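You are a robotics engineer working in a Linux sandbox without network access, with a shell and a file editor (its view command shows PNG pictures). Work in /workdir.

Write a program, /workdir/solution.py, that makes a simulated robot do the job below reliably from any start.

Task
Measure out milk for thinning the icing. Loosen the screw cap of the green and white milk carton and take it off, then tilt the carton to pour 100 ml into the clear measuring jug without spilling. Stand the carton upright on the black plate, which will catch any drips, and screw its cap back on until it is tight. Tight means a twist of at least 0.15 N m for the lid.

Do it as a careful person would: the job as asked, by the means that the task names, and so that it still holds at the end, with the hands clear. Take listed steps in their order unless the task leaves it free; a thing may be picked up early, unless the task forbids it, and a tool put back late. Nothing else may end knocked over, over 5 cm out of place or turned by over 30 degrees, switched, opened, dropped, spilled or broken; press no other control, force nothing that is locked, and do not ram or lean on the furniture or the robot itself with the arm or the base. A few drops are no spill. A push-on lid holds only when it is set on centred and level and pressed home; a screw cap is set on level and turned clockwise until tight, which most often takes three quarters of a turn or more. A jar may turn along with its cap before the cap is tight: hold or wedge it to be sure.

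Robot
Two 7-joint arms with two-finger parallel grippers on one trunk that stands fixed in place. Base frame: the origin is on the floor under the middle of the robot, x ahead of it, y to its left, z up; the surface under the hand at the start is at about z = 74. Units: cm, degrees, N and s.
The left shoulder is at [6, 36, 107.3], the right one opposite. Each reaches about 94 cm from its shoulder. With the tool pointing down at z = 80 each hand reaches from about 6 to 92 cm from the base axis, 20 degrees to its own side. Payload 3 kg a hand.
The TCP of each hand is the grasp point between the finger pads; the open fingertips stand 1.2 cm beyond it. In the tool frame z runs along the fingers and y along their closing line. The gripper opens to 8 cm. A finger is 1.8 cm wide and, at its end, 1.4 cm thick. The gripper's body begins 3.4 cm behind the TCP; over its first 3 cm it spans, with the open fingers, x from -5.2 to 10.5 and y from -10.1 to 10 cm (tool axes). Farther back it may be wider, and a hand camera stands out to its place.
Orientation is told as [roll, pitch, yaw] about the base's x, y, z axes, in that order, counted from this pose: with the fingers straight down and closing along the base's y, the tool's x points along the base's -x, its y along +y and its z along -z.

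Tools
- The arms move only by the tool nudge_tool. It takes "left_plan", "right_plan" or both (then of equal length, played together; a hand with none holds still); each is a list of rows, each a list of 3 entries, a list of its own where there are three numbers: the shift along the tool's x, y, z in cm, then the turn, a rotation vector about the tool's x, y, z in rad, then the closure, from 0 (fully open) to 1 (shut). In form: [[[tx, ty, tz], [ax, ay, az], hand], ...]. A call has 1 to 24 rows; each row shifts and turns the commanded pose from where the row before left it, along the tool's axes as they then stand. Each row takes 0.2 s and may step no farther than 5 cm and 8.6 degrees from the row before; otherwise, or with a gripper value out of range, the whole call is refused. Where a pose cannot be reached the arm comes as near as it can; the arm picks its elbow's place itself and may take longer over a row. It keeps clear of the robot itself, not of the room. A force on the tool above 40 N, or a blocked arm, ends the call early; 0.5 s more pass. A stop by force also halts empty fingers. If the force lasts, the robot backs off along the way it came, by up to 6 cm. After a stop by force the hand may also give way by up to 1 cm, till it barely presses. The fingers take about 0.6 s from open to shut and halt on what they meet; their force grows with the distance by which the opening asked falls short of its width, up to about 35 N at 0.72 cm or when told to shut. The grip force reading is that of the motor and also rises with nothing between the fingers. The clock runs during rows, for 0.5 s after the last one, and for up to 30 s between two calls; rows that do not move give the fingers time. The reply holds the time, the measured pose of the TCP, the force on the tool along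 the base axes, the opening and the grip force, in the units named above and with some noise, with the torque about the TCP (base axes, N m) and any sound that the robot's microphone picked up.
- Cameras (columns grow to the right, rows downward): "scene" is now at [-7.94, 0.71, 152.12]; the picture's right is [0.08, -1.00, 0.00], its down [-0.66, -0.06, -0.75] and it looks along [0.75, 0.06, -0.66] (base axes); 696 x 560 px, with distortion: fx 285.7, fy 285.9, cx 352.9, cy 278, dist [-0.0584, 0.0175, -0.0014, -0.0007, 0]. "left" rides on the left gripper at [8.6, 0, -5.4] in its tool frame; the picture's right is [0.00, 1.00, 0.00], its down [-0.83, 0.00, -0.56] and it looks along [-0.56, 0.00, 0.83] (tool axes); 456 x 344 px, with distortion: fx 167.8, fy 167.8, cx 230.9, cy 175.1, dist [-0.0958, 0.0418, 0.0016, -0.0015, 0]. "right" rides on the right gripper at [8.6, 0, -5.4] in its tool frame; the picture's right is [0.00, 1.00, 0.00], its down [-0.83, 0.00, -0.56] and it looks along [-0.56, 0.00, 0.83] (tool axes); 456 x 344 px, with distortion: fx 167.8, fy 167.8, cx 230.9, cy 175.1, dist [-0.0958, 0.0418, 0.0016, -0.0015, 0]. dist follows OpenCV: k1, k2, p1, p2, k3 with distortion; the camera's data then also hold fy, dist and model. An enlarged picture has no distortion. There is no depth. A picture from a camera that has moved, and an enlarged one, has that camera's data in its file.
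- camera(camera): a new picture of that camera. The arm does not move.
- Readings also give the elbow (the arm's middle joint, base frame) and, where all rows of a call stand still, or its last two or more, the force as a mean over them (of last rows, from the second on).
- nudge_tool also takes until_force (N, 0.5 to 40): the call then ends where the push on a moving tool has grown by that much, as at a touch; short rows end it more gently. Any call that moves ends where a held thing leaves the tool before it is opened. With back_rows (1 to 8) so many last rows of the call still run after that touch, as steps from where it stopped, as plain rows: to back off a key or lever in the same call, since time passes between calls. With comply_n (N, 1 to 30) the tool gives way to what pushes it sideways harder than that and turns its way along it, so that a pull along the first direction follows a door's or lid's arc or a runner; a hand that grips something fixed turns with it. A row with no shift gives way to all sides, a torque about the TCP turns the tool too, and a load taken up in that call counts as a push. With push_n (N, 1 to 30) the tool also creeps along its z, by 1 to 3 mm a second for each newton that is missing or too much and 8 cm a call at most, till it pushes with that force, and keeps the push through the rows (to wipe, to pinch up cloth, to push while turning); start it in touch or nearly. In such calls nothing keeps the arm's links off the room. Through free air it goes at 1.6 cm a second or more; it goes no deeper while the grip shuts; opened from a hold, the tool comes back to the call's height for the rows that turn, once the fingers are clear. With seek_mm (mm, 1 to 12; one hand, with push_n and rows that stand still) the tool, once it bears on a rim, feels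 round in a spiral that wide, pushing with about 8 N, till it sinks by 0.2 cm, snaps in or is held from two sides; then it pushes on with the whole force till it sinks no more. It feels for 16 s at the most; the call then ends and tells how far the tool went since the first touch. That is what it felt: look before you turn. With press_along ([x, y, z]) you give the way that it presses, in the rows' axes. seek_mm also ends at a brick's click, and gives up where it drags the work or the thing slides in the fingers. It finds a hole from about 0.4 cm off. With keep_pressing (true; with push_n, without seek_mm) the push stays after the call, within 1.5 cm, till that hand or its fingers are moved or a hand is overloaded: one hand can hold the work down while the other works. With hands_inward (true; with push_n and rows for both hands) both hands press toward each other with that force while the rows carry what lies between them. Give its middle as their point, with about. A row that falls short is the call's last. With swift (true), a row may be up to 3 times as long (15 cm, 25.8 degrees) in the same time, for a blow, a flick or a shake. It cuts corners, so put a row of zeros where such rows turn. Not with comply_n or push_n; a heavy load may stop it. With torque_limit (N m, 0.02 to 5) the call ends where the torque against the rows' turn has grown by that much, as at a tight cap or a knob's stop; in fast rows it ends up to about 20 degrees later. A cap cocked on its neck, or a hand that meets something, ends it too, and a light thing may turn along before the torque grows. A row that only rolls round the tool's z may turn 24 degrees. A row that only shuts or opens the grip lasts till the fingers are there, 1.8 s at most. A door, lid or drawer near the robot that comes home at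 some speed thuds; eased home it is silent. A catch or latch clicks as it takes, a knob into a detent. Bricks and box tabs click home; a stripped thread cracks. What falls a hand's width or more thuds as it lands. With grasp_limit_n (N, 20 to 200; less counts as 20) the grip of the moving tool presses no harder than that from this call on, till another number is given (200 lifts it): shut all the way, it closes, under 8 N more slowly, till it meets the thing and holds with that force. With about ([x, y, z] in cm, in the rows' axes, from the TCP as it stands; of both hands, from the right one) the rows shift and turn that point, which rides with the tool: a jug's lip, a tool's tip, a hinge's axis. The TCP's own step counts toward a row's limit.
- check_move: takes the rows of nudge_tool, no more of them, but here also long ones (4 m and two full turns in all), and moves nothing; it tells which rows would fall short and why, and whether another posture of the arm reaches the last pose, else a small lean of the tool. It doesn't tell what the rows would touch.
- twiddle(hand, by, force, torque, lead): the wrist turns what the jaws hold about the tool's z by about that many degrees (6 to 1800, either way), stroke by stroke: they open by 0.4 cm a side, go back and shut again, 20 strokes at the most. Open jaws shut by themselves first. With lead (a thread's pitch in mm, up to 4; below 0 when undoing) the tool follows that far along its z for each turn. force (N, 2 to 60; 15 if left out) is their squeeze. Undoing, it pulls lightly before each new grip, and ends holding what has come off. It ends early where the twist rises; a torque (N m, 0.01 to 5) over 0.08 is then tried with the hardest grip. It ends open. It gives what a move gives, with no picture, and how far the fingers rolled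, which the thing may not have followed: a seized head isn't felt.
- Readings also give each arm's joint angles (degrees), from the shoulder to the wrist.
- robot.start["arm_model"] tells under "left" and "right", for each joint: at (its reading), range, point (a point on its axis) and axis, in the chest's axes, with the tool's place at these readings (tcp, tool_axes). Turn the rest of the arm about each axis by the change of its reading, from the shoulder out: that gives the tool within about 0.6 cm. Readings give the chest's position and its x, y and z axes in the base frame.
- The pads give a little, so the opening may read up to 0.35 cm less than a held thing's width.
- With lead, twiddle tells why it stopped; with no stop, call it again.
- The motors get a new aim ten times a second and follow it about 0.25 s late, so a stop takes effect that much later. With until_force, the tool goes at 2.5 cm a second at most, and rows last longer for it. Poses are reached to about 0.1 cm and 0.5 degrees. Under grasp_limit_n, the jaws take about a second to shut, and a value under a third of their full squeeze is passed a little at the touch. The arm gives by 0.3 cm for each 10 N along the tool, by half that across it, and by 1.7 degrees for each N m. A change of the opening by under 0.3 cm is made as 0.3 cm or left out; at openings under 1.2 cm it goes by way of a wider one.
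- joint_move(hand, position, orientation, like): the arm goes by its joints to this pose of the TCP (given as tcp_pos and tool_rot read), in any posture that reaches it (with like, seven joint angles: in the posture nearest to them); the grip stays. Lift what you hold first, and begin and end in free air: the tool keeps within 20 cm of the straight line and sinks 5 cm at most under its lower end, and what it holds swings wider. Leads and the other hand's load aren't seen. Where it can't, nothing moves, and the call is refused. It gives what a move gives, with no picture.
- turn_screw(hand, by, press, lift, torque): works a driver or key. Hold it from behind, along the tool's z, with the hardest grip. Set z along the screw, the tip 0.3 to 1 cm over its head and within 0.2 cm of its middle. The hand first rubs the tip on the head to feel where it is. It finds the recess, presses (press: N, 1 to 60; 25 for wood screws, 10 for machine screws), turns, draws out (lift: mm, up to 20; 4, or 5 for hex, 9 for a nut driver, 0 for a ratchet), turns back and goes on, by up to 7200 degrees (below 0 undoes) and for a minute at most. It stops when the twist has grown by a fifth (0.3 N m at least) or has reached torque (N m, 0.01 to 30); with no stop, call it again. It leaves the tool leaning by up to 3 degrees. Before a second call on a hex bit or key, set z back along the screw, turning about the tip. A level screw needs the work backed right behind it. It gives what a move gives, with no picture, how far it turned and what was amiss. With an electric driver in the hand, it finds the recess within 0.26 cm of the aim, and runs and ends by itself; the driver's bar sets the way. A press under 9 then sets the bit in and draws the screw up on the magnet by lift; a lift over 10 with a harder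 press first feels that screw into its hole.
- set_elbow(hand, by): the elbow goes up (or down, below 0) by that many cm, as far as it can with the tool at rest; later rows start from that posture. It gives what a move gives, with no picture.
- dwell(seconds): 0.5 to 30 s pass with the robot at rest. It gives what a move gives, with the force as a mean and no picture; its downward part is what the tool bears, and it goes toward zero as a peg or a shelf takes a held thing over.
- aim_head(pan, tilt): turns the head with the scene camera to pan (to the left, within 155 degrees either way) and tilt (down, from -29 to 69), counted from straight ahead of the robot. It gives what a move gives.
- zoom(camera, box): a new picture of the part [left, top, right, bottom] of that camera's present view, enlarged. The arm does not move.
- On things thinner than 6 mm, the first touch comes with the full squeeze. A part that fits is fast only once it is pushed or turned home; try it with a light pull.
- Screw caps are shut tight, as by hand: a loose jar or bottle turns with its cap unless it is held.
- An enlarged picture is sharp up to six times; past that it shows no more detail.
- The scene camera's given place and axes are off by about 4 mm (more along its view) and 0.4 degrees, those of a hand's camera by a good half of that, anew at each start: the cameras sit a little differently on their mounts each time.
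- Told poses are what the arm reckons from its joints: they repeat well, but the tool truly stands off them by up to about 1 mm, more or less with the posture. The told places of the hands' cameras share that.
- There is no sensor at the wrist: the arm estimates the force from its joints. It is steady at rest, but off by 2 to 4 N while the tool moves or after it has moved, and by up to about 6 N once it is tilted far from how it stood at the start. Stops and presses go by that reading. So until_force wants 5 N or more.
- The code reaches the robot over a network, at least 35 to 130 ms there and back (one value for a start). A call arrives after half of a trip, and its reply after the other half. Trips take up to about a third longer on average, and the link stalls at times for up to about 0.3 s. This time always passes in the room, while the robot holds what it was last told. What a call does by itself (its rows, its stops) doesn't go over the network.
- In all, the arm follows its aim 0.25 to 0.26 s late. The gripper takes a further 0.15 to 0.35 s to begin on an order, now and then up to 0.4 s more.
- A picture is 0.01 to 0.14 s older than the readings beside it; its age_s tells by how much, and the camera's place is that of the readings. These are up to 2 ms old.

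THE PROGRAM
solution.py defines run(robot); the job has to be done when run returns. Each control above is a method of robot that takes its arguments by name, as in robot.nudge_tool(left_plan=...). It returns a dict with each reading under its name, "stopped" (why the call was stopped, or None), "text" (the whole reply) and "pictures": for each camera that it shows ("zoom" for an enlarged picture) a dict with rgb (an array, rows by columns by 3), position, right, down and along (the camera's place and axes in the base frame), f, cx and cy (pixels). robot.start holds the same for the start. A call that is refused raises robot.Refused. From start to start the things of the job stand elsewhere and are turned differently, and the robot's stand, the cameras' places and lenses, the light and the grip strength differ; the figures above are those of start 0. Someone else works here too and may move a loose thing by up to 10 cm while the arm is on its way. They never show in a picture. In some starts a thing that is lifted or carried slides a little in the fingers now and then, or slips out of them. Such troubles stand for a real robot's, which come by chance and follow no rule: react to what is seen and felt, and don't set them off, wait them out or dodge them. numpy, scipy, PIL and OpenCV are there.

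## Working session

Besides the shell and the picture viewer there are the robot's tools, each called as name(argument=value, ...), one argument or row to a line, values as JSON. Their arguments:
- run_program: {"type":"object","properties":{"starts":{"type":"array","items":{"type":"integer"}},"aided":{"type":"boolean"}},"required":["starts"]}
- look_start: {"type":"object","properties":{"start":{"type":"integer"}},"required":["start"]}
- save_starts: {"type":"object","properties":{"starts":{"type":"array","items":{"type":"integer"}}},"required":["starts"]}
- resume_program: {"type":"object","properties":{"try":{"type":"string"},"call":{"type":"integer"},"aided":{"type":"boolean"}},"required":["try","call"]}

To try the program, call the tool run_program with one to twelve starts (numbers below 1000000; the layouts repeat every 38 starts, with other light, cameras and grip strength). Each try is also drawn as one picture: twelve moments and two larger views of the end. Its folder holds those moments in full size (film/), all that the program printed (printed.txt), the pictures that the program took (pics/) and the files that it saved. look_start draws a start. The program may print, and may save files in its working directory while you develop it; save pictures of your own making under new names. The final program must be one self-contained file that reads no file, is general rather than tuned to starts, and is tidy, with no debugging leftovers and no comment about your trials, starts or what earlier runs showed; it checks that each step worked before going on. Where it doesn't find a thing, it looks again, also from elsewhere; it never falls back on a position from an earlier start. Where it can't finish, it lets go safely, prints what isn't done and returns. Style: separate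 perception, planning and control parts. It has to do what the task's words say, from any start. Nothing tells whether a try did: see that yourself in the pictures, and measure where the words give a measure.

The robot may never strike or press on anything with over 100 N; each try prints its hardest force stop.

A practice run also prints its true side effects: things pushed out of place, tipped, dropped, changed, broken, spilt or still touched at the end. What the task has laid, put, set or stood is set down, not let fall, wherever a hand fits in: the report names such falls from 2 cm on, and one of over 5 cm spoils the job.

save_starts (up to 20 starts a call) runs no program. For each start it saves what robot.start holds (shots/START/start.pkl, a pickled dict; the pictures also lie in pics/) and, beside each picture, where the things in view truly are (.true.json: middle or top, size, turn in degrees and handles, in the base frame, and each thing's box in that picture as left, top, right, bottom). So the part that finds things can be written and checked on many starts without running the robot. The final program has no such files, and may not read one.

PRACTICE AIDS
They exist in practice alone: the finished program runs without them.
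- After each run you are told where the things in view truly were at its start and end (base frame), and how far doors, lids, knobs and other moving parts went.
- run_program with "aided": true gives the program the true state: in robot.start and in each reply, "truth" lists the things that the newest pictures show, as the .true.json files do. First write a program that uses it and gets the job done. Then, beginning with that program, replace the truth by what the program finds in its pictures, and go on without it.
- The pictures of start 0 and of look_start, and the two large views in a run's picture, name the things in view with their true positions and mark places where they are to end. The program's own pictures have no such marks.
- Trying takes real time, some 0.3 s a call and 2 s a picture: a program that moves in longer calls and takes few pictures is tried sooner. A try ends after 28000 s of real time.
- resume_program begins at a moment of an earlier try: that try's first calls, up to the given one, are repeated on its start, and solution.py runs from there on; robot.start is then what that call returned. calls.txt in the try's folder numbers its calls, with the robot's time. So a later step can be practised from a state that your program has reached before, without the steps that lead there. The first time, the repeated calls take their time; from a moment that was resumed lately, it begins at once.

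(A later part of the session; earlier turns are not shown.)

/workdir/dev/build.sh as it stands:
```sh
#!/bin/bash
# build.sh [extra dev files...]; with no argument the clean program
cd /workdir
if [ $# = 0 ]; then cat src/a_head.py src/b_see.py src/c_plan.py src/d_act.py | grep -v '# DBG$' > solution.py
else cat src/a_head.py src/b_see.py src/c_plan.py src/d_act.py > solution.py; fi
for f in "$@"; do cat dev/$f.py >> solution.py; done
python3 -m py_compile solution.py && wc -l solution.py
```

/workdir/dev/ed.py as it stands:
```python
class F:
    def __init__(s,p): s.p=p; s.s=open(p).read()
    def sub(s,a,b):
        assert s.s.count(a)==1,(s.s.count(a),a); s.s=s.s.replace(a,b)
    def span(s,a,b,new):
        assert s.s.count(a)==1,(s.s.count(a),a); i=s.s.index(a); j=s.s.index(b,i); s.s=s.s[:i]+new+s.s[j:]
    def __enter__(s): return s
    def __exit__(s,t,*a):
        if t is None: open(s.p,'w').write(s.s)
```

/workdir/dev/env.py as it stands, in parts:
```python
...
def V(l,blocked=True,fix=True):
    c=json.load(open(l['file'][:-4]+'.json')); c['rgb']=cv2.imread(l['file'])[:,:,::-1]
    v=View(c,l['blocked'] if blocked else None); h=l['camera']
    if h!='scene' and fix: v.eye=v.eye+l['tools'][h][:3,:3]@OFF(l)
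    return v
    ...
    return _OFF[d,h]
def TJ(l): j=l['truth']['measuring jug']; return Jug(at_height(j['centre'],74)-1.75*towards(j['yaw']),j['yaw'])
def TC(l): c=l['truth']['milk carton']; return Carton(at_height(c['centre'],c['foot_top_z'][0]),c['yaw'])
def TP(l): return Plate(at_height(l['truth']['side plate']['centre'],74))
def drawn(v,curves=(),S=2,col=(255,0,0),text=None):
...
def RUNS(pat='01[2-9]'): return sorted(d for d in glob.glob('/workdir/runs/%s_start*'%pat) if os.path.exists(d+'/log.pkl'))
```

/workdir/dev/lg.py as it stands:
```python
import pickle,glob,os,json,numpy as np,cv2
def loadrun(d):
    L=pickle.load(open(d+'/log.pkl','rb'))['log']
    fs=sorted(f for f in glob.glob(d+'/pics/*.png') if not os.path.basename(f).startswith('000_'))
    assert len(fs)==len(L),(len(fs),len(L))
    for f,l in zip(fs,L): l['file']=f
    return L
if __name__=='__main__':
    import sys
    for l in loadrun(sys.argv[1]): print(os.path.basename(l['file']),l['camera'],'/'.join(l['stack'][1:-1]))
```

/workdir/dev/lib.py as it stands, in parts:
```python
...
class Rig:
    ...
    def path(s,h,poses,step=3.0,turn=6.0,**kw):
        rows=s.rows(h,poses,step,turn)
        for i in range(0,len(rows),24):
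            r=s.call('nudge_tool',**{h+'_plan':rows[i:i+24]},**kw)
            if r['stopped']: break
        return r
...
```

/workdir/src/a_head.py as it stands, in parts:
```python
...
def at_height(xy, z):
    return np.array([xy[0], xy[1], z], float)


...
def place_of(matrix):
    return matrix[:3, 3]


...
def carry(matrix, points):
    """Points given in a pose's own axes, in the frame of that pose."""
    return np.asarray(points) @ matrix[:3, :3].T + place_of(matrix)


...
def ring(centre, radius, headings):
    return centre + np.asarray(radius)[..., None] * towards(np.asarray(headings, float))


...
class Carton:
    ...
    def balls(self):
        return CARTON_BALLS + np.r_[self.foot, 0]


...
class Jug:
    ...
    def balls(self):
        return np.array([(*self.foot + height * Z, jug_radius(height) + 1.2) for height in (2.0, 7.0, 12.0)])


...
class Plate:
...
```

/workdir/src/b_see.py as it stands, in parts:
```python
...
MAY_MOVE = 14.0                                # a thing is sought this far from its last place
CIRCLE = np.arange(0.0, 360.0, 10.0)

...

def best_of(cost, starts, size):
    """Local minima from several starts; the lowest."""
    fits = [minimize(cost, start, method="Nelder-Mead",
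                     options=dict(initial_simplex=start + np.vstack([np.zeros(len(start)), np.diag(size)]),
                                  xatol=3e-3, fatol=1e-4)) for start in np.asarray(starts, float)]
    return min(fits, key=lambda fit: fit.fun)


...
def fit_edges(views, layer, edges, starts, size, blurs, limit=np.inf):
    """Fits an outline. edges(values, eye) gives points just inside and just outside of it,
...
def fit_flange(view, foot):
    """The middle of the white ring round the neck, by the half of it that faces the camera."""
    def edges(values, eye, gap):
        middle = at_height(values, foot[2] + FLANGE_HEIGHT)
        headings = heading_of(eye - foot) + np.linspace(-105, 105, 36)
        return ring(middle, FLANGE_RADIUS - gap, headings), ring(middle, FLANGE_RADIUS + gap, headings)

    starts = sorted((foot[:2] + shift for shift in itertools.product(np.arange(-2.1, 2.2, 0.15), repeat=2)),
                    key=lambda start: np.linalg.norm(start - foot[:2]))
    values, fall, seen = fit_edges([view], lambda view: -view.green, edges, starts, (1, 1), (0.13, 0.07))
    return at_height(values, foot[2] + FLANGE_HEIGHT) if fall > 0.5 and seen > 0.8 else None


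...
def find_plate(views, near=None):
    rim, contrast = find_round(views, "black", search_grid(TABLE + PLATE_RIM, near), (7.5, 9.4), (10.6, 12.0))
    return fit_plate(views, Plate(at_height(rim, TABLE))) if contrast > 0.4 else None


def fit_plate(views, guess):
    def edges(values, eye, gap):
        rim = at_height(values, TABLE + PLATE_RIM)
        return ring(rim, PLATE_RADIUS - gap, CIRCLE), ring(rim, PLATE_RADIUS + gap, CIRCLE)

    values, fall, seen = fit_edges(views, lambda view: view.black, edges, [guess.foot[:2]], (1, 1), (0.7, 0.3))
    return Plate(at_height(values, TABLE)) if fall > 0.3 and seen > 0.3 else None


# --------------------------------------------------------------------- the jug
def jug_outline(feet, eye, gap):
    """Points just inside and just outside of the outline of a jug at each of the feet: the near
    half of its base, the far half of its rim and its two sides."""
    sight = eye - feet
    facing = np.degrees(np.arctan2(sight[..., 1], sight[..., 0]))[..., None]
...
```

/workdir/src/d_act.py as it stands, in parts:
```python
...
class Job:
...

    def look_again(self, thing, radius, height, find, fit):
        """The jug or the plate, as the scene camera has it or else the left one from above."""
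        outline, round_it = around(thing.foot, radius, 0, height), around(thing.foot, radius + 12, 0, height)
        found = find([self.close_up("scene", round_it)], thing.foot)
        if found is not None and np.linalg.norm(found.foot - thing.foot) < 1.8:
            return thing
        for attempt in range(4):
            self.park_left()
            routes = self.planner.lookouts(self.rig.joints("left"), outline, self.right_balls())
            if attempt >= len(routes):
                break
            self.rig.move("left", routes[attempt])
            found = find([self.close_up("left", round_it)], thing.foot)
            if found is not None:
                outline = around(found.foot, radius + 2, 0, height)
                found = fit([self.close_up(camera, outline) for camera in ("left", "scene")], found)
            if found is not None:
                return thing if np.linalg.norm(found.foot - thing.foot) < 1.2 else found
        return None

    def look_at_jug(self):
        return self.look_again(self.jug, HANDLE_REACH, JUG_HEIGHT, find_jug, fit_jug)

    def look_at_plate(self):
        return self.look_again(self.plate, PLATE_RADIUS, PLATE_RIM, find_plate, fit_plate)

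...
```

```bash
cd /workdir; cat > /tmp/p.py <<'EOF'
import sys; sys.path.insert(0,'dev')
from ed import F
with F('src/b_see.py') as f:
    f.span('def fit_plate(views, guess):','# --------------------------------------------------------------------- the jug','''def fit_plate(views, guess):
    """By the outline of what is black, and then by the sharp edge within it, since the plate's shadow is as dark."""
    def edges(values, eye, gap):
        rim = at_height(values, TABLE + PLATE_RIM)
        return ring(rim, PLATE_RADIUS - gap, CIRCLE), ring(rim, PLATE_RADIUS + gap, CIRCLE)

    values, fall, seen = fit_edges(views, lambda view: view.black, edges, [guess.foot[:2]], (1, 1), (0.7, 0.3))
    if fall < 0.3 or seen < 0.3:
        return None
    values = fit_edges(views, lambda view: -view.grey, edges, shifts_round(values, 2.4, 0.3), (1, 1), (0.2,), 0.3)[0]
    return Plate(at_height(values, TABLE))


''')
    f.sub('''    starts = sorted((foot[:2] + shift for shift in itertools.product(np.arange(-2.1, 2.2, 0.15), repeat=2)),
                    key=lambda start: np.linalg.norm(start - foot[:2]))
    values, fall, seen = fit_edges([view], lambda view: -view.green, edges, starts, (1, 1), (0.13, 0.07))''',
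'''    values, fall, seen = fit_edges([view], lambda view: -view.green, edges, shifts_round(foot, 2.1, 0.15), (1, 1), (0.13, 0.07))''')
    f.sub('def best_of(cost, starts, size):','''def shifts_round(place, reach, step):
    """Level places round a given one, the nearest first."""
    shifts = np.array(list(itertools.product(np.arange(-reach, reach + step / 2, step), repeat=2)))
    return place[:2] + shifts[np.argsort(np.linalg.norm(shifts, axis=1))]


def best_of(cost, starts, size):''')
    f.sub('CIRCLE = np.arange(0.0, 360.0, 10.0)','CIRCLE = np.arange(0.0, 360.0, 5.0)')
with F('src/d_act.py') as f:
    f.sub('''    def look_again(self, thing, radius, height, find, fit):
        """The jug or the plate, as the scene camera has it or else the left one from above."""''','''    def look_again(self, thing, radius, height, find, fit, doubt):
        """The jug or the plate, as the scene camera has it or else the left one from above; the same
        object if it is found within doubt of where it was."""''')
    f.sub('np.linalg.norm(found.foot - thing.foot) < 1.8:','np.linalg.norm(found.foot - thing.foot) < doubt + 0.6:')
    f.sub('np.linalg.norm(found.foot - thing.foot) < 1.2 else found','np.linalg.norm(found.foot - thing.foot) < doubt else found')
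    f.sub('find_jug, fit_jug)','find_jug, fit_jug, 1.2)')
    f.sub('find_plate, fit_plate)','find_plate, fit_plate, 1.8)')
EOF
python3 /tmp/p.py; grep -n CIRCLE src/*; cd dev; cat > q10.py <<'EOF'
from env import *
for d in RUNS('01[346]'):
    L=loadrun(d); out=[]
    for n in ('milk carton','measuring jug','side plate'):
        last=None
        for l in L:
            if n not in l['truth']: continue
            c=np.array(l['truth'][n]['centre'][:2])
            if last is not None and np.linalg.norm(c-last[0])>0.8 and (n!='milk carton' or (l.get('hold') is None and last[1].get('hold') is None)):
                out.append((n,last[1]['t'],l['t'],(c-last[0]).round(1)))
            last=(c,l)
    l=[l for l in L if 'survey' in l['stack']]
    e=None
    if l and d.find('016')>0:
        views=[V(k) for k in l[1:4]]; c=TC(l[-1])
        for v in views: v.blocked=np.vstack([v.blocked,c.balls()])
        p=find_plate(views); e=p.foot-TP(l[-1]).foot
    print(d[-11:],e,out)
EOF
python3 q10.py 2>&1 | cut -c1-300
```

```text
src/b_see.py:7:CIRCLE = np.arange(0.0, 360.0, 5.0)
src/b_see.py:323:    rims = np.vstack([ring(height * Z, radius, CIRCLE) for radius, height in CAP_PROFILE])
src/b_see.py:385:        return ring(rim, PLATE_RADIUS - gap, CIRCLE), ring(rim, PLATE_RADIUS + gap, CIRCLE)
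/013_start0 None []
/013_start1 None []
013_start10 None []
013_start15 None []
013_start18 None []
/013_start2 None []
013_start20 None []
013_start29 None []
/013_start3 None []
013_start33 None []
/013_start7 None []
/013_start9 None []
/014_start5 None []
/014_start9 None []
016_start11 [-0.28  0.12  0.  ] []
016_start12 [-0.92 -0.26  0.  ] []
016_start13 [ 0.02 -0.21  0.  ] []
016_start14 [0.21 0.66 0.  ] []
016_start16 [-0.05  0.21  0.  ] []
016_start17 [-0.34 -0.24  0.  ] [('side plate', 336.0, 344.9, array([20.8, 20. ]))]
016_start19 [ 0.47 -0.24  0.  ] []
016_start21 [ 0.07 -0.17  0.  ] []
016_start22 [0.17 0.23 0.  ] []
/016_start4 [-0.03 -0.33  0.  ] []
/016_start6 [ 0.28 -0.15  0.  ] [('side plate', 313.6, 321.9, array([19.8, 19.9]))]
/016_start8 [-0.05  0.27  0.  ] []
```

```bash
cd /workdir; dev/build.sh dbg; cat dev/show.sh
```

```text
2070 solution.py
#!/bin/bash
# show.sh run from-regex n width
grep -v '^\.\.\.' /workdir/runs/$1/printed.txt | sed 's/foot=array//g; s/np.float64//g; s/array//g; s/stopped in row/row/; s/; the commanded pose.*//; s/ the force on the tool changed by as much as was asked/touch/' | sed -n "/$2/,\$p" | head -${3:-20} | cut -c1-${4:-200}
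```

run_program(
  starts=[76,77,78,79,80,81,82,83,84,86,91,93],
  aided=true,
)

```text
start 76: the program ran to its end; ended at 363 s after 258 calls; force stops 0; side effects: none; picture: runs/018_start76/film.png
truly, at the start (base frame, cm): milk carton middle [56.0, -3.6, 85.6], turned 13.0 degrees; measuring jug middle [60.8, -22.5, 81.2], turned -93.0 degrees; side plate middle [57.7, 18.1, 75.0], turned -179.0 degrees; lid middle [56.0, -3.6, 97.1], turned 13.0 degrees
truly, at the end (base frame, cm): milk carton middle [57.4, 17.7, 86.3], turned 3.0 degrees; measuring jug middle [60.8, -22.5, 81.2], turned -93.0 degrees; side plate middle [57.7, 18.1, 75.0], turned -179.0 degrees; lid middle [57.4, 17.7, 97.7], turned 112.0 degrees; teaspoon middle [58.0, 33.5, 74.7], turned -180.0 degrees; teaspoon middle [56.2, 37.1, 74.7], turned 178.0 degrees
4   14  -31  114 -103   62  -48] F [-1.6, -0.4, -1.8] M [0.15, -0.18, 0.25] o 7.94 
 363.1 look_at_carton True Carton(foot=array([57.45, 17.58, 74.6 ]), yaw=2.9500910572569508) TRUE milk [57.4, 17.7] y3 t0 z[74.6, 97.9]
 363.1 look_at_plate Plate(foot=array([57.33, 17.85, 74.  ])) same True TRUE side [57.7, 18.1] y-179 t0 z[74.0, 76.0]
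 363.1 stands_on_plate True
DONE
....................................................................................................................................................................................................................................................................................................................................................................................................................................................................................................................................................................................................................................................................................................................................................................................................................................................................................................................................................................................................................................................................................................................................................................................................................................................................................................................................................................................................................................................................................................................................................................................................................................................................................................................................................................................................................................................................................................................................................................................................................................................................................................................................................................................
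END [] 100 ml at 84.7 363.1

start 77: the program ran to its end; ended at 399 s after 277 calls; force stops 0; side effects: none; picture: runs/018_start77/film.png
truly, at the start (base frame, cm): milk carton middle [52.7, -22.9, 85.6], turned 0.0 degrees; measuring jug middle [64.1, -35.2, 81.2], turned 94.0 degrees; side plate middle [59.4, 13.7, 75.0], turned 6.0 degrees; lid middle [52.7, -22.9, 97.1], turned 0.0 degrees
truly, at the end (base frame, cm): milk carton middle [59.6, 13.6, 86.3], turned 89.0 degrees; measuring jug middle [64.1, -35.2, 81.2], turned 94.0 degrees; side plate middle [59.4, 13.7, 75.0], turned 6.0 degrees; lid middle [59.6, 13.6, 97.7], turned 45.0 degrees; teaspoon middle [63.0, 28.5, 74.7], turned -180.0 degrees; teaspoon middle [61.2, 32.1, 74.7], turned 178.0 degrees
5   15  -47  117 -101   60  -47] F [-2.1, -1.1, -2.2] M [-0.07, -0.12, 0.26] o 7.96 
 398.6 look_at_carton True Carton(foot=array([59.65, 13.58, 74.6 ]), yaw=-1.1842991589106258) TRUE milk [59.6, 13.6] y89 t0 z[74.6, 97.9]
 398.6 look_at_plate Plate(foot=array([59.56, 13.76, 74.  ])) same True TRUE side [59.4, 13.7] y6 t0 z[74.0, 76.0]
 398.6 stands_on_plate True
DONE
.....................................................................................................................................................................................................................................................................................................................................................................................................................................................................................................................................................................................................................................................................................................................................................................................................................................................................................................................................................................................................................................................................................................................................................................................................................................................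...............................................................................................................................................................................................................................................................................................................................................................................................................................................................................................................................................................................................................................................................................................................................................................................................................................................................................................................................
END [] 100 ml at 84.0 398.6

start 78: the program ran to its end; ended at 246 s after 172 calls; force stops 0; side effects: none; picture: runs/018_start78/film.png
truly, at the start (base frame, cm): milk carton middle [56.6, -0.8, 85.6], turned -2.0 degrees; measuring jug middle [65.5, -17.1, 81.2], turned 83.0 degrees; side plate middle [60.9, 15.9, 75.0], turned -178.0 degrees; lid middle [56.6, -0.8, 97.1], turned -2.0 degrees
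truly, at the end (base frame, cm): milk carton middle [55.8, 1.6, 85.6], turned -13.0 degrees; measuring jug middle [65.5, -17.1, 81.2], turned 83.0 degrees; side plate middle [63.2, 13.9, 75.0], turned -177.0 degrees
.96 
    nudge_tool 243.9 right [46.74, 3.74, 82.56] q [ 72  43  -8 120 -98  82 -16] F [3.8, -0.3, 1.2] M [-0.03, -0.32, 0.18] o 7.96 
    nudge_tool 246.4 right [46.88, 3.63, 113.99] q [ 71   0  -8 131 -99  80 -48] F [3.4, 0.0, 1.3] M [0.05, -0.2, -0.08] o 7.96 
 246.4 shift_carton 
 246.4 let_go 
.........................................................................................................................................................................................................................................................................................................................................................................................................................................................................................................................................................................................................................................................................................................................................................................................................................................................................................................................................................................................................................................................................................................................................................................................................................................................................................................................................................................................................................................................................................................................................................................................................................................................................................................................................................................................................................................................................................................................................................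...........................................................................................................................................................................................................................
END ['pour 100 ml', 'stand the carton on the plate', 'screw the cap on tight'] 74 ml at 80.4 246.4

start 79: the program ran to its end; ended at 387 s after 290 calls; force stops 0; side effects: none; picture: runs/018_start79/film.png
truly, at the start (base frame, cm): milk carton middle [68.1, -20.6, 85.6], turned 178.0 degrees; measuring jug middle [59.0, -36.3, 81.2], turned -4.0 degrees; side plate middle [58.0, 12.6, 75.0], turned -11.0 degrees; lid middle [68.1, -20.6, 97.1], turned 178.0 degrees
truly, at the end (base frame, cm): milk carton middle [57.5, 12.7, 86.3], turned -90.0 degrees; measuring jug middle [59.0, -36.3, 81.2], turned -4.0 degrees; side plate middle [58.0, 12.6, 75.0], turned -11.0 degrees
  63  -47] F [1.9, 0.8, -2.2] M [0.37, -0.27, -0.29] o 7.96 
 385.7 let_go 
    nudge_tool 386.9 right [47.88, 12.81, 120.01] q [ 110    5  -48  119 -102   65  -55] F [1.5, 1.9, -1.1] M [0.36, -0.21, -0.47] o 7.96 
!! pick_cap Refused('it found no way there; nothing moved')
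Not done: screw the cap on tight (it found no way there; nothing moved)
....................................................................................................................................................................................................................................................................................................................................................................................................................................................................................................................................................................................................................................................................................................................................................................................................................................................................................................................................................................................................................................................................................................................................................................................................................................................................................................................................................................................................................................................................................................................................................................................................................................................................................................................................................................................................................................................................................................................................................................................................................................................................................................................................................................................
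END ['screw the cap on tight'] 103 ml at 84.9 386.9

start 80: the program ran to its end; ended at 284 s after 231 calls; force stops 0; side effects: milk tipped; spilled 361 ml or g; spilled 29 ml, which were soaked up; side plate was pushed out of place; something was spilt; picture: runs/018_start80/film.png
truly, at the start (base frame, cm): milk carton middle [61.5, -15.3, 85.6], turned -151.0 degrees; measuring jug middle [64.0, -46.3, 81.2], turned -161.0 degrees; side plate middle [66.2, 8.3, 75.0], turned -53.0 degrees; lid middle [61.5, -15.3, 97.1], turned -151.0 degrees
truly, at the end (base frame, cm): milk carton middle [78.8, 6.9, 78.1], turned -97.0 degrees; measuring jug middle [64.0, -46.3, 81.2], turned -161.0 degrees; side plate middle [66.7, 8.3, 76.1], turned -54.0 degrees
2.5]
    nudge_tool 283.8 right [51.76, 11.95, 114.02] q [  76   13  -16  115 -101   71  -50] F [-1.6, 2.8, -1.6] M [-0.06, -0.71, -0.07] o 8.0 
 283.8 look_at_carton True Carton(foot=array([60.96,  8.52, 74.6 ]), yaw=81.4401045304495) TRUE milk [78.8, 6.9] y-97 t94 z[73.8, 82.5]
Not done: screw the cap on tight (the carton could not be gripped)
.......................................................................................................................................................................................................................................................................................................................................................................................................................................................................................................................................................................................................................................................................................................................................................................................................................................................................................................................................................................................................................................................................................................................................................................................................................................................................................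.............................................................................................................................................................................................................................................................................................................................................................................................................................................................................................................................................................................................................................................................................................................................................................................................................................................................................................
END ['screw the cap on tight'] 98 ml at 81.6 283.8

start 81: the program ran to its end; ended at 381 s after 259 calls; force stops 0; side effects: none; picture: runs/018_start81/film.png
truly, at the start (base frame, cm): milk carton middle [57.2, -7.0, 85.6], turned -156.0 degrees; measuring jug middle [53.8, -32.1, 81.2], turned 167.0 degrees; side plate middle [64.0, 19.0, 75.0], turned 90.0 degrees; lid middle [57.2, -7.0, 97.1], turned -156.0 degrees
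truly, at the end (base frame, cm): milk carton middle [64.0, 18.6, 86.3], turned -91.0 degrees; measuring jug middle [53.8, -32.1, 81.2], turned 167.0 degrees; side plate middle [64.0, 19.0, 75.0], turned 90.0 degrees; lid middle [64.0, 18.6, 97.7], turned 121.0 degrees; teaspoon middle [58.0, 33.5, 74.7], turned -180.0 degrees; teaspoon middle [56.2, 37.1, 74.7], turned 178.0 degrees
q [ 98  28 -46 102 -94  52 -50] F [2.4, -0.9, -0.4] M [0.24, -0.28, 0.12] o 7.95 
 380.6 look_at_carton True Carton(foot=array([64.03, 18.6 , 74.6 ]), yaw=-0.20551374142342818) TRUE milk [64.0, 18.6] y-91 t0 z[74.6, 97.9]
 380.6 look_at_plate Plate(foot=array([63.89, 18.6 , 74.  ])) same True TRUE side [64.0, 19.0] y90 t0 z[74.0, 76.0]
 380.6 stands_on_plate True
DONE
........................................................................................................................................................................................................................................................................................................................................................................................................................................................................................................................................................................................................................................................................................................................................................................................................................................................................................................................................................................................................................................................................................................................................................................................................................................................................................................................................................................................................................................................................................................................................................................................................................................................................................................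............................................................................................................................................................................................................................................................................................................................................................................................................................................................................
END [] 101 ml at 87.4 380.6

start 82: the program ran to its end; ended at 415 s after 292 calls; force stops 1, the hardest at 40 N; side effects: none; picture: runs/018_start82/film.png
truly, at the start (base frame, cm): milk carton middle [56.1, -10.5, 85.6], turned -66.0 degrees; measuring jug middle [62.5, -32.8, 81.2], turned 27.0 degrees; side plate middle [60.2, 14.7, 75.0], turned -93.0 degrees; lid middle [56.1, -10.5, 97.1], turned -66.0 degrees
truly, at the end (base frame, cm): milk carton middle [68.5, 15.9, 86.3], turned -4.0 degrees; measuring jug middle [62.5, -32.8, 81.2], turned 27.0 degrees; side plate middle [68.6, 15.8, 75.0], turned -111.0 degrees; lid middle [68.5, 15.9, 97.7], turned -138.0 degrees; teaspoon middle [58.0, 28.5, 74.7], turned -180.0 degrees; teaspoon middle [56.2, 32.1, 74.7], turned 178.0 degrees; teaspoon middle [58.4, 35.7, 74.7], turned 176.0 degrees
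2, -0.2, 1.6] M [-0.02, 0.09, 0.01] o 7.94 ['stops so far: 1, the hardest at 40 N']
 414.7 look_at_carton True Carton(foot=array([68.64, 15.96, 74.6 ]), yaw=85.94160031054801) TRUE milk [68.5, 15.9] y-4 t0 z[74.6, 97.9]
 414.7 look_at_plate Plate(foot=array([68.76, 16.01, 74.  ])) same True TRUE side [68.6, 15.8] y-111 t0 z[74.0, 76.0]
 414.7 stands_on_plate True
DONE
.............................................................................................................................................................................................................................................................................................................................................................................................................................................................................................................................................................................................................................................................................................................................................................................................................................................................................................................................................................................................................................................................................................................................................................................................................................................................................................................................................................................................................................................................................................................................................................................................................................................................................................................................................................................................................................................................................................................................................................................................................................................................................................................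.......................................................................
END [] 100 ml at 81.8 414.7

start 83: the program ran to its end; ended at 411 s after 283 calls; force stops 0; side effects: none; picture: runs/018_start83/film.png
truly, at the start (base frame, cm): milk carton middle [64.9, -1.9, 85.6], turned 73.0 degrees; measuring jug middle [53.6, -35.7, 81.2], turned 172.0 degrees; side plate middle [64.0, 19.0, 75.0], turned 90.0 degrees; lid middle [64.9, -1.9, 97.1], turned 73.0 degrees; teaspoon middle [58.0, 33.5, 74.7], turned -180.0 degrees; teaspoon middle [56.2, 37.1, 74.7], turned 178.0 degrees; teaspoon middle [58.4, 40.7, 74.7], turned 176.0 degrees; lid middle [56.0, 55.5, 80.6], turned 90.0 degrees
truly, at the end (base frame, cm): milk carton middle [68.9, -16.5, 85.6], turned 52.0 degrees; measuring jug middle [53.6, -35.7, 81.2], turned 172.0 degrees; side plate middle [64.0, 19.0, 75.0], turned 90.0 degrees; wiping cloth middle [79.2, -1.3, 74.1], its own corners [[87.6, -10.2, 74.2], [88.1, 6.7, 74.2], [71.3, 7.4, 74.1], [70.8, -9.5, 74.1]], 100% lying open
2.87] M [0.43, -0.07, -0.65] o 7.94 
    nudge_tool 408.4 right [61.34, -10.66, 82.61] q [ 57  48 -15 110 -90  78 -22] F [2.6, 2.0, 3.3] M [0.42, -0.03, -0.55] o 7.94 
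    nudge_tool 411.0 right [61.42, -10.64, 113.91] q [ 59   9 -17 121 -94  81 -51] F [2.2, 5.2, 3.3] M [0.33, 0.05, -0.78] o 7.94 
 411.0 let_go 
....................................................................................................................................................................................................................................................................................................................................................................................................................................................................................................................................................................................................................................................................................................................................................................................................................................................................................................................................................................................................................................................................................................................................................................................................................................................................................................................................................................................................................................................................................................................................................................................................................................................................................................................................................................................................................................................................................................................................................................................................................................................................................................................................................................................
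END ['stand the carton on the plate', 'screw the cap on tight'] 100 ml at 87.0 411.0

start 84: the program ran to its end; ended at 385 s after 259 calls; force stops 0; side effects: none; picture: runs/018_start84/film.png
truly, at the start (base frame, cm): milk carton middle [63.9, -13.9, 85.6], turned -137.0 degrees; measuring jug middle [69.4, -29.7, 81.2], turned -84.0 degrees; side plate middle [54.7, 9.5, 75.0], turned -109.0 degrees; lid middle [63.9, -13.9, 97.1], turned -137.0 degrees
truly, at the end (base frame, cm): milk carton middle [54.7, 9.5, 86.3], turned -91.0 degrees; measuring jug middle [69.4, -29.7, 81.2], turned -84.0 degrees; side plate middle [54.7, 9.5, 75.0], turned -109.0 degrees; lid middle [54.7, 9.5, 97.7], turned -105.0 degrees; teaspoon middle [58.0, 28.5, 74.7], turned -180.0 degrees; teaspoon middle [56.2, 32.1, 74.7], turned 178.0 degrees; lid middle [56.0, 50.5, 80.6], turned 90.0 degrees; teaspoon middle [58.4, 35.7, 74.7], turned 176.0 degrees
54.68,  9.53, 74.6 ]), yaw=-0.7529965588339371) TRUE milk [54.7, 9.5] y-91 t0 z[74.6, 97.9]
    nudge_tool 385.0 left [56.87, 26.26, 117.6] q [  9  -8  -1 112   7  76 -92] F [-0.4, 0.3, -0.1] M [0.01, -0.27, -0.07] o 8.0 
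 385.0 look_at_plate Plate(foot=array([54.53,  9.6 , 74.  ])) same True TRUE side [54.7, 9.5] y-109 t0 z[74.0, 76.0]
 385.0 stands_on_plate True
DONE
....................................................................................................................................................................................................................................................................................................................................................................................................................................................................................................................................................................................................................................................................................................................................................................................................................................................................................................................................................................................................................................................................................................................................................................................................................................................................................................................................................................................................................................................................................................................................................................................................................................................................................................................................................................................................................................................................................................................................................................................................................................................................................................................................................................................
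END [] 95 ml at 83.7 385.0

start 86: the program ran to its end; ended at 45 s after 33 calls; force stops 0; side effects: none; picture: runs/018_start86/film.png
truly, at the start (base frame, cm): milk carton middle [71.2, -15.4, 85.6], turned 122.0 degrees; measuring jug middle [55.7, -23.6, 81.2], turned -84.0 degrees; side plate middle [62.8, 18.1, 75.0], turned -165.0 degrees; lid middle [71.2, -15.4, 97.1], turned 122.0 degrees; teaspoon middle [63.0, 33.5, 74.7], turned -180.0 degrees; teaspoon middle [61.2, 37.1, 74.7], turned 178.0 degrees
truly, at the end (base frame, cm): milk carton middle [71.3, -15.4, 85.6], turned 122.0 degrees; measuring jug middle [55.7, -23.6, 81.2], turned -84.0 degrees; side plate middle [62.8, 18.1, 75.0], turned -165.0 degrees; lid middle [71.3, -15.4, 97.1], turned 122.0 degrees; wiping cloth middle [84.2, -1.2, 74.1], its own corners [[92.6, -10.2, 74.2], [93.1, 6.7, 74.2], [76.3, 7.4, 74.1], [75.8, -9.4, 74.1]], 100% lying open
.96 
    nudge_tool 42.9 right [66.46, -7.42, 82.53] q [ 63  67 -26  80 -60  84 -42] F [5.4, -2.4, -1.2] M [0.06, -0.26, -0.03] o 7.96 
    nudge_tool 45.5 right [66.32, -7.49, 114.0] q [ 71  34 -35  91 -69  88 -62] F [4.0, -3.8, -1.7] M [-0.03, -0.28, 0.03] o 7.96 
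  45.5 let_go 
....................................................................................................................................................................................................................................................................................................................................................................................................................................................................................................................................................................................................................................................................................................................................................................................................................................................................................................................................................................................................................................................................................................................................................................................................................................................................................................................................................................................................................................................................................................................................................................................................................................................................................................................................................................................................................................................................................................................................................................................................................................................................................................................................................................................
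END ['take the cap off', 'pour 100 ml', 'stand the carton on the plate', 'screw the cap on tight'] 0 ml at 45.0 45.5

start 91: the program ran to its end; ended at 315 s after 230 calls; force stops 0; side effects: none; picture: runs/018_start91/film.png
truly, at the start (base frame, cm): milk carton middle [69.8, -13.8, 85.6], turned -151.0 degrees; measuring jug middle [56.6, -34.7, 81.2], turned -143.0 degrees; side plate middle [64.3, 5.3, 75.0], turned 84.0 degrees; lid middle [69.8, -13.8, 97.1], turned -151.0 degrees; teaspoon middle [63.0, 28.5, 74.7], turned -180.0 degrees; teaspoon middle [61.2, 32.1, 74.7], turned 178.0 degrees
truly, at the end (base frame, cm): milk carton middle [60.3, -10.6, 85.6], turned -105.0 degrees; measuring jug middle [56.6, -34.7, 81.2], turned -143.0 degrees; side plate middle [64.3, 5.3, 75.0], turned 84.0 degrees
dge_tool 312.3 right [51.44, -8.09, 82.75] q [ 97  50 -43 131 -96  58  -3] F [2.7, -1.4, 0.2] M [-0.1, -0.04, -0.05] o 7.94 
    nudge_tool 314.9 right [51.31, -8.05, 114.1] q [ 113  -23  -59  144 -117   88  -51] F [2.6, -0.9, -1.4] M [-0.06, 0.09, -0.05] o 7.94 
 314.9 shift_carton 
 314.9 let_go 
..........................................................................................................................................................................................................................................................................................................................................................................................................................................................................................................................................................................................................................................................................................................................................................................................................................................................................................................................................................................................................................................................................................................................................................................................................................................................................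..........................................................................................................................................................................................................................................................................................................................................................................................................................................................................................................................................................................................................................................................................................................................................................................................................................................................................................................
END ['pour 100 ml', 'stand the carton on the plate', 'screw the cap on tight'] 77 ml at 87.5 314.9

start 93: the program ran to its end; ended at 391 s after 239 calls; force stops 0; side effects: none; picture: runs/018_start93/film.png
truly, at the start (base frame, cm): milk carton middle [50.9, -6.5, 85.6], turned 156.0 degrees; measuring jug middle [67.6, -25.9, 81.2], turned 82.0 degrees; side plate middle [59.2, 14.4, 75.0], turned -6.0 degrees; lid middle [50.9, -6.5, 97.1], turned 156.0 degrees; teaspoon middle [58.0, 28.5, 74.7], turned -180.0 degrees
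truly, at the end (base frame, cm): milk carton middle [58.6, 14.0, 86.3], turned 180.0 degrees; measuring jug middle [67.6, -25.9, 81.2], turned 82.0 degrees; side plate middle [59.2, 14.4, 75.0], turned -6.0 degrees; lid middle [58.6, 14.0, 97.7], turned -167.0 degrees; lid middle [56.0, 50.5, 80.6], turned 90.0 degrees; teaspoon middle [58.0, 28.5, 74.7], turned -180.0 degrees; teaspoon middle [56.2, 32.1, 74.7], turned 178.0 degrees; teaspoon middle [58.4, 35.7, 74.7], turned 176.0 degrees
([58.6, 13.9, 74.6]), yaw=89.55288328257694) TRUE milk [58.6, 14.0] y180 t0 z[74.6, 97.9]
    nudge_tool 390.9 left [59.72, 30.86, 117.44] q [  6  -4  -2 108   7  76 -91] F [-1.9, 1.0, -2.1] M [-0.22, -0.13, 0.09] o 7.99 
 390.9 look_at_plate Plate(foot=array([58.94, 14.06, 74.  ])) same True TRUE side [59.2, 14.4] y-6 t0 z[74.0, 76.0]
 390.9 stands_on_plate True
DONE
..........................................................................................................................................................................................................................................................................................................................................................................................................................................................................................................................................................................................................................................................................................................................................................................................................................................................................................................................................................................................................................................................................................................................................................................................................................................................................................................................................................................................................................................................................................................................................................................................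..........................................................................................................................................................................................................................................................................................................................................................................................................................................................................................................................................................................................
END [] 100 ml at 83.0 390.9
```

```bash
cd /workdir; for s in 78 91; do echo "=== $s"; grep -v -E '^\.\.\.|nudge_tool' runs/018_start$s/printed.txt | sed 's/foot=array//g; s/np.float64//g; s/array//g' | cut -c1-190 | grep -v check_hold | tail -62 | awk 'NR<9 || NR>22'; done
```

```text
=== 78
   9.4 pour_with_gauge side -1 heading -77 detour 0.0
    joint_move 14.4 right [47.14, -0.58, 114.0] q [  72  -12  -16  143 -114   69  -44] F [3.0, -0.3, 0.1] M [-0.2, -0.22, 0.01] o 8.0 
  15.4 look_at_carton True Carton(([56.66, -0.65, 74.  ]), yaw=88.04711869423296) TRUE milk [56.6, -0.8] y-2 t0 z[74.0, 97.3]
  17.2 look_at_carton True Carton(([56.63, -0.7 , 74.  ]), yaw=-1.5526596341261232) TRUE milk [56.6, -0.8] y-2 t0 z[74.0, 97.3]
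       . fit_face [56.83 -0.74 74.  ] [1.1  0.56]
       . fit_face [56.83 -0.74 74.  ] [0.98 0.56]
  28.7 close_in Carton(([56.83, -0.74, 74.  ]), yaw=(-1.5526596341261225)) h8.5 -> True 6.84 TRUE milk [56.6, -0.7] y-2 t0 z[74.0, 97.3]
  37.5 find_neck Carton(([56.66, -0.79, 74.  ]), yaw=(-1.5526596341261225)) TRUE milk [56.6, -0.7] y-2 t0 z[74.0, 97.3]; lid [56.6, -0.7] y-2 t0 z[96.5, 97.6]
 144.5 read 0.0 ml tilt 63.38 Fz -9.52
 148.6 read 0.0 ml tilt 68.07 Fz -10.27
 150.2 read 0.0 ml tilt 68.07 Fz -10.24
 154.6 read 0.0 ml tilt 71.38 Fz -10.84
 156.2 read 0.0 ml tilt 71.38 Fz -10.83
 160.1 read 0.0 ml tilt 73.85 Fz -9.47
 161.7 read 0.0 ml tilt 73.85 Fz -9.49
 165.5 read 0.0 ml tilt 75.74 Fz -10.12
 167.1 read 0.0 ml tilt 75.74 Fz -10.12
 170.7 read 0.0 ml tilt 77.24 Fz -10.7
 172.3 read 0.0 ml tilt 77.24 Fz -10.74
 175.6 read 4.3 ml tilt 78.47 Fz -10.02
 177.2 read 7.2 ml tilt 78.47 Fz -10.0
 178.8 read 5.8 ml tilt 78.47 Fz -9.99
 180.5 read 8.7 ml tilt 78.47 Fz -9.98
 182.1 read 7.2 ml tilt 78.47 Fz -9.92
 185.6 read 20.3 ml tilt 79.49 Fz -10.51
 187.2 read 30.4 ml tilt 79.49 Fz -10.45
 188.9 read 37.7 ml tilt 79.49 Fz -10.41
 190.5 read 40.7 ml tilt 79.49 Fz -10.39
 192.1 read 37.7 ml tilt 79.49 Fz -10.37
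 193.8 read 46.5 ml tilt 79.49 Fz -10.34
 195.4 read 43.6 ml tilt 79.49 Fz -10.31
 198.7 read 50.9 ml tilt 80.38 Fz -11.13
 200.4 read 56.8 ml tilt 80.38 Fz -11.06
 202.0 read 62.7 ml tilt 80.38 Fz -11.01
 203.6 read 59.7 ml tilt 80.38 Fz -10.98
 205.2 read 61.2 ml tilt 80.38 Fz -10.96
 206.9 read 68.6 ml tilt 80.38 Fz -10.95
 208.5 read 68.6 ml tilt 80.38 Fz -10.93
 210.2 read 76.0 ml tilt 80.38 Fz -10.3
 211.8 read 71.6 ml tilt 80.38 Fz -10.1
!! meter_out Trouble("milk leaves the carton but doesn't show in the jug")
Not done: pour 100 ml, stand the carton on the plate, screw the cap on tight (milk leaves the carton but doesn't show in the jug)
    joint_move 224.8 left [33.01, 50.04, 120.01] q [-23 -47  -3 140  -2  86 -25] F [0.2, -0.6, -1.0] M [0.16, -0.05, 0.12] o 8.0 
 224.8 pour_with_gauge side -1 heading -85 detour 0.0
 239.4 set_down Carton(([56. ,  1.5, 74. ]), yaw=(-13.13010235415598)) TRUE milk [55.8, 1.6] y-13 t0 z[74.0, 97.3]
 246.4 shift_carton 
 246.4 let_go 
END ['pour 100 ml', 'stand the carton on the plate', 'screw the cap on tight'] 74 ml at 80.4 246.4
=== 91
    joint_move 143.0 left [32.97, 50.0, 119.98] q [-23 -47  -3 140  -2  86 -25] F [-0.5, -0.5, 1.9] M [0.01, -0.14, -0.23] o 7.99 
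       . find_jug None [0.53 0.33]
       . find_jug Jug(([ 57.94, -33.8 ,  74.  ]), handle=0.0) [0.96 0.4 ]
 148.1 look_at_jug Jug(([ 57.94, -33.8 ,  74.  ]), handle=-146.0) same True [0.96 0.4 ] TRUE meas [56.6, -34.7] y-143 t0 z[74.0, 88.5]
 148.1 pour_with_gauge side 1 heading -19 detour 0.0
    joint_move 152.6 left [33.0, 50.02, 120.02] q [-22 -47  -3 140  -2  86 -24] F [-0.3, -0.1, 1.7] M [-0.05, 0.05, -0.15] o 7.99 
       . find_jug None [0.31 0.27]
 168.8 __init__ gauge contrast 0.71 shift [-0.23 -0.03  0.35]
 217.1 read 0.0 ml tilt 79.49 Fz -9.33
 218.8 read 0.0 ml tilt 79.49 Fz -9.32
 222.3 read 0.0 ml tilt 80.49 Fz -7.92
 224.1 read 0.0 ml tilt 80.49 Fz -7.95
 227.6 read 0.0 ml tilt 81.49 Fz -6.58
 229.4 read 0.0 ml tilt 81.49 Fz -6.58
 233.1 read 0.0 ml tilt 82.50 Fz -8.5
 234.9 read 0.0 ml tilt 82.50 Fz -8.54
 238.4 read 0.0 ml tilt 83.51 Fz -9.28
 240.1 read 0.0 ml tilt 83.51 Fz -9.32
 243.7 read 0.0 ml tilt 84.52 Fz -9.59
 245.4 read 0.0 ml tilt 84.52 Fz -9.58
 247.2 read 0.0 ml tilt 84.52 Fz -9.62
 248.9 read 0.0 ml tilt 84.52 Fz -9.63
 252.4 read 0.0 ml tilt 85.54 Fz -8.15
 254.1 read 7.2 ml tilt 85.54 Fz -8.14
 255.8 read 5.8 ml tilt 85.54 Fz -8.13
 257.6 read 13.0 ml tilt 85.54 Fz -8.11
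 259.3 read 8.7 ml tilt 85.54 Fz -8.07
 262.8 read 24.6 ml tilt 86.56 Fz -8.23
 264.5 read 21.7 ml tilt 86.56 Fz -8.16
 266.3 read 40.7 ml tilt 86.56 Fz -8.12
 268.0 read 46.5 ml tilt 86.56 Fz -8.12
 269.8 read 45.1 ml tilt 86.56 Fz -8.09
 271.5 read 45.1 ml tilt 86.56 Fz -8.04
 273.2 read 43.6 ml tilt 86.56 Fz -8.06
 276.8 read 65.6 ml tilt 87.49 Fz -9.46
 278.5 read 62.7 ml tilt 87.49 Fz -9.46
 280.2 read 74.5 ml tilt 87.49 Fz -9.4
 282.2 read 76.0 ml tilt 87.49 Fz -8.1
 284.0 read 76.0 ml tilt 87.49 Fz -8.04
 285.7 read 77.5 ml tilt 87.49 Fz -8.01
!! meter_out Trouble("milk leaves the carton but doesn't show in the jug")
Not done: pour 100 ml, stand the carton on the plate, screw the cap on tight (milk leaves the carton but doesn't show in the jug)
    joint_move 298.7 left [33.01, 50.03, 120.0] q [-23 -47  -3 140  -2  86 -25] F [-1.7, -1.8, 1.2] M [0.19, -0.25, -0.31] o 7.99 
 298.7 pour_with_gauge side 1 heading -19 detour 0.0
 307.7 set_down Carton(([ 60.5, -10.5,  74. ]), yaw=(-14.912919342165544)) TRUE milk [60.3, -10.6] y-105 t0 z[74.0, 97.3]
 314.9 shift_carton 
 314.9 let_go 
END ['pour 100 ml', 'stand the carton on the plate', 'screw the cap on tight'] 77 ml at 87.5 314.9
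```

```bash
cd /workdir/dev; cat > q11.py <<'EOF'
from env import *
import sys
d='/workdir/runs/'+sys.argv[1]; a,b=float(sys.argv[2]),float(sys.argv[3])
for l in loadrun(d):
    if a<l['t']<b:
        c=l['truth']['milk carton']; T=l['tools']['right']
        rel=carry(np.linalg.inv(T),np.array(c['centre']))
        print(os.path.basename(l['file']),l['t'],l['stack'][-4:-1],'carton',c['centre'],c['tilt'],c['yaw'],'rel',rel,'o',l['opening']['right'],'tcp',place_of(T),'lid',l['truth'].get('lid',{}).get('centre'),'plate',l['truth']['side plate']['centre'][:2])
EOF
python3 q11.py 018_start78 205 213 | cut -c1-250;  python3 q11.py 018_start91 278 286 | cut -c1-250; grep -n -E "look_at_plate|look_at_jug|survey" ../runs/018_start78/printed.txt | cut -c1-400
```

```text
172_zoom.png 205.2 ['watch_level', 'level_view', 'close_up'] carton [55.1, -19.9, 93.1] 80 -78.0 rel [ 3.08 -0.01  0.3 ] o 6.84 tcp [ 52.07 -20.26  92.59] lid [53.9, 29.4, 74.5] plate [63.2, 13.9]
174_zoom.png 206.9 ['watch_level', 'level_view', 'close_up'] carton [55.1, -19.9, 93.1] 80 -78.0 rel [ 3.08 -0.01  0.3 ] o 6.84 tcp [ 52.07 -20.26  92.59] lid [53.9, 29.4, 74.5] plate [63.2, 13.9]
176_zoom.png 208.5 ['watch_level', 'level_view', 'close_up'] carton [55.1, -19.9, 93.1] 80 -78.0 rel [ 3.08 -0.01  0.3 ] o 6.84 tcp [ 52.07 -20.26  92.59] lid [53.9, 29.4, 74.5] plate [63.2, 13.9]
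179_zoom.png 210.2 ['watch_level', 'level_view', 'close_up'] carton [55.1, -19.9, 93.1] 81 -78.0 rel [ 3.08 -0.02  0.29] o 6.84 tcp [ 52.07 -20.27  92.62] lid [53.9, 29.4, 74.5] plate [63.2, 13.9]
181_zoom.png 211.8 ['watch_level', 'level_view', 'close_up'] carton [55.1, -19.9, 93.1] 81 -78.0 rel [ 3.08 -0.02  0.29] o 6.84 tcp [ 52.07 -20.27  92.62] lid [53.9, 29.4, 74.5] plate [63.2, 13.9]
237_zoom.png 278.5 ['watch_level', 'level_view', 'close_up'] carton [60.5, -24.0, 93.5] 88 -109.0 rel [3.27 0.11 0.39] o 6.86 tcp [ 61.22 -20.79  93.47] lid [53.2, 24.0, 74.5] plate [64.3, 5.3]
239_zoom.png 280.2 ['watch_level', 'level_view', 'close_up'] carton [60.5, -24.0, 93.5] 88 -111.0 rel [3.26 0.11 0.4 ] o 6.86 tcp [ 61.21 -20.79  93.47] lid [53.2, 24.0, 74.5] plate [64.3, 5.3]
241_zoom.png 282.2 ['watch_level', 'level_view', 'close_up'] carton [60.5, -24.0, 93.5] 88 -111.0 rel [3.27 0.06 0.38] o 6.86 tcp [ 61.22 -20.79  93.44] lid [53.2, 24.0, 74.5] plate [64.3, 5.3]
243_zoom.png 284.0 ['watch_level', 'level_view', 'close_up'] carton [60.5, -24.0, 93.5] 88 -111.0 rel [3.27 0.07 0.38] o 6.86 tcp [ 61.22 -20.79  93.45] lid [53.2, 24.0, 74.5] plate [64.3, 5.3]
245_zoom.png 285.7 ['watch_level', 'level_view', 'close_up'] carton [60.5, -24.0, 93.5] 88 -111.0 rel [3.26 0.07 0.38] o 6.86 tcp [ 61.22 -20.8   93.45] lid [53.2, 24.0, 74.5] plate [64.3, 5.3]
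4:   5.7 survey Carton(foot=array([56.62, -0.85, 74.  ]), yaw=88.42003901548298) Jug(foot=array([ 65.36, -18.66,  74.  ]), handle=86.0) Plate(foot=array([61.24, 15.88, 74.  ])) TRUE milk [56.6, -0.8] y-2 t0 z[74.0, 97.3]; meas [65.5, -17.1] y83 t0 z[74.0, 88.5]; side [60.9, 15.9] y-178 t0 z[74.0, 76.0]
43: 108.0 look_at_jug Jug(foot=array([ 65.36, -18.66,  74.  ]), handle=86.0) same True [0.97 0.31] TRUE meas [65.5, -17.1] y83 t0 z[74.0, 88.5]
```

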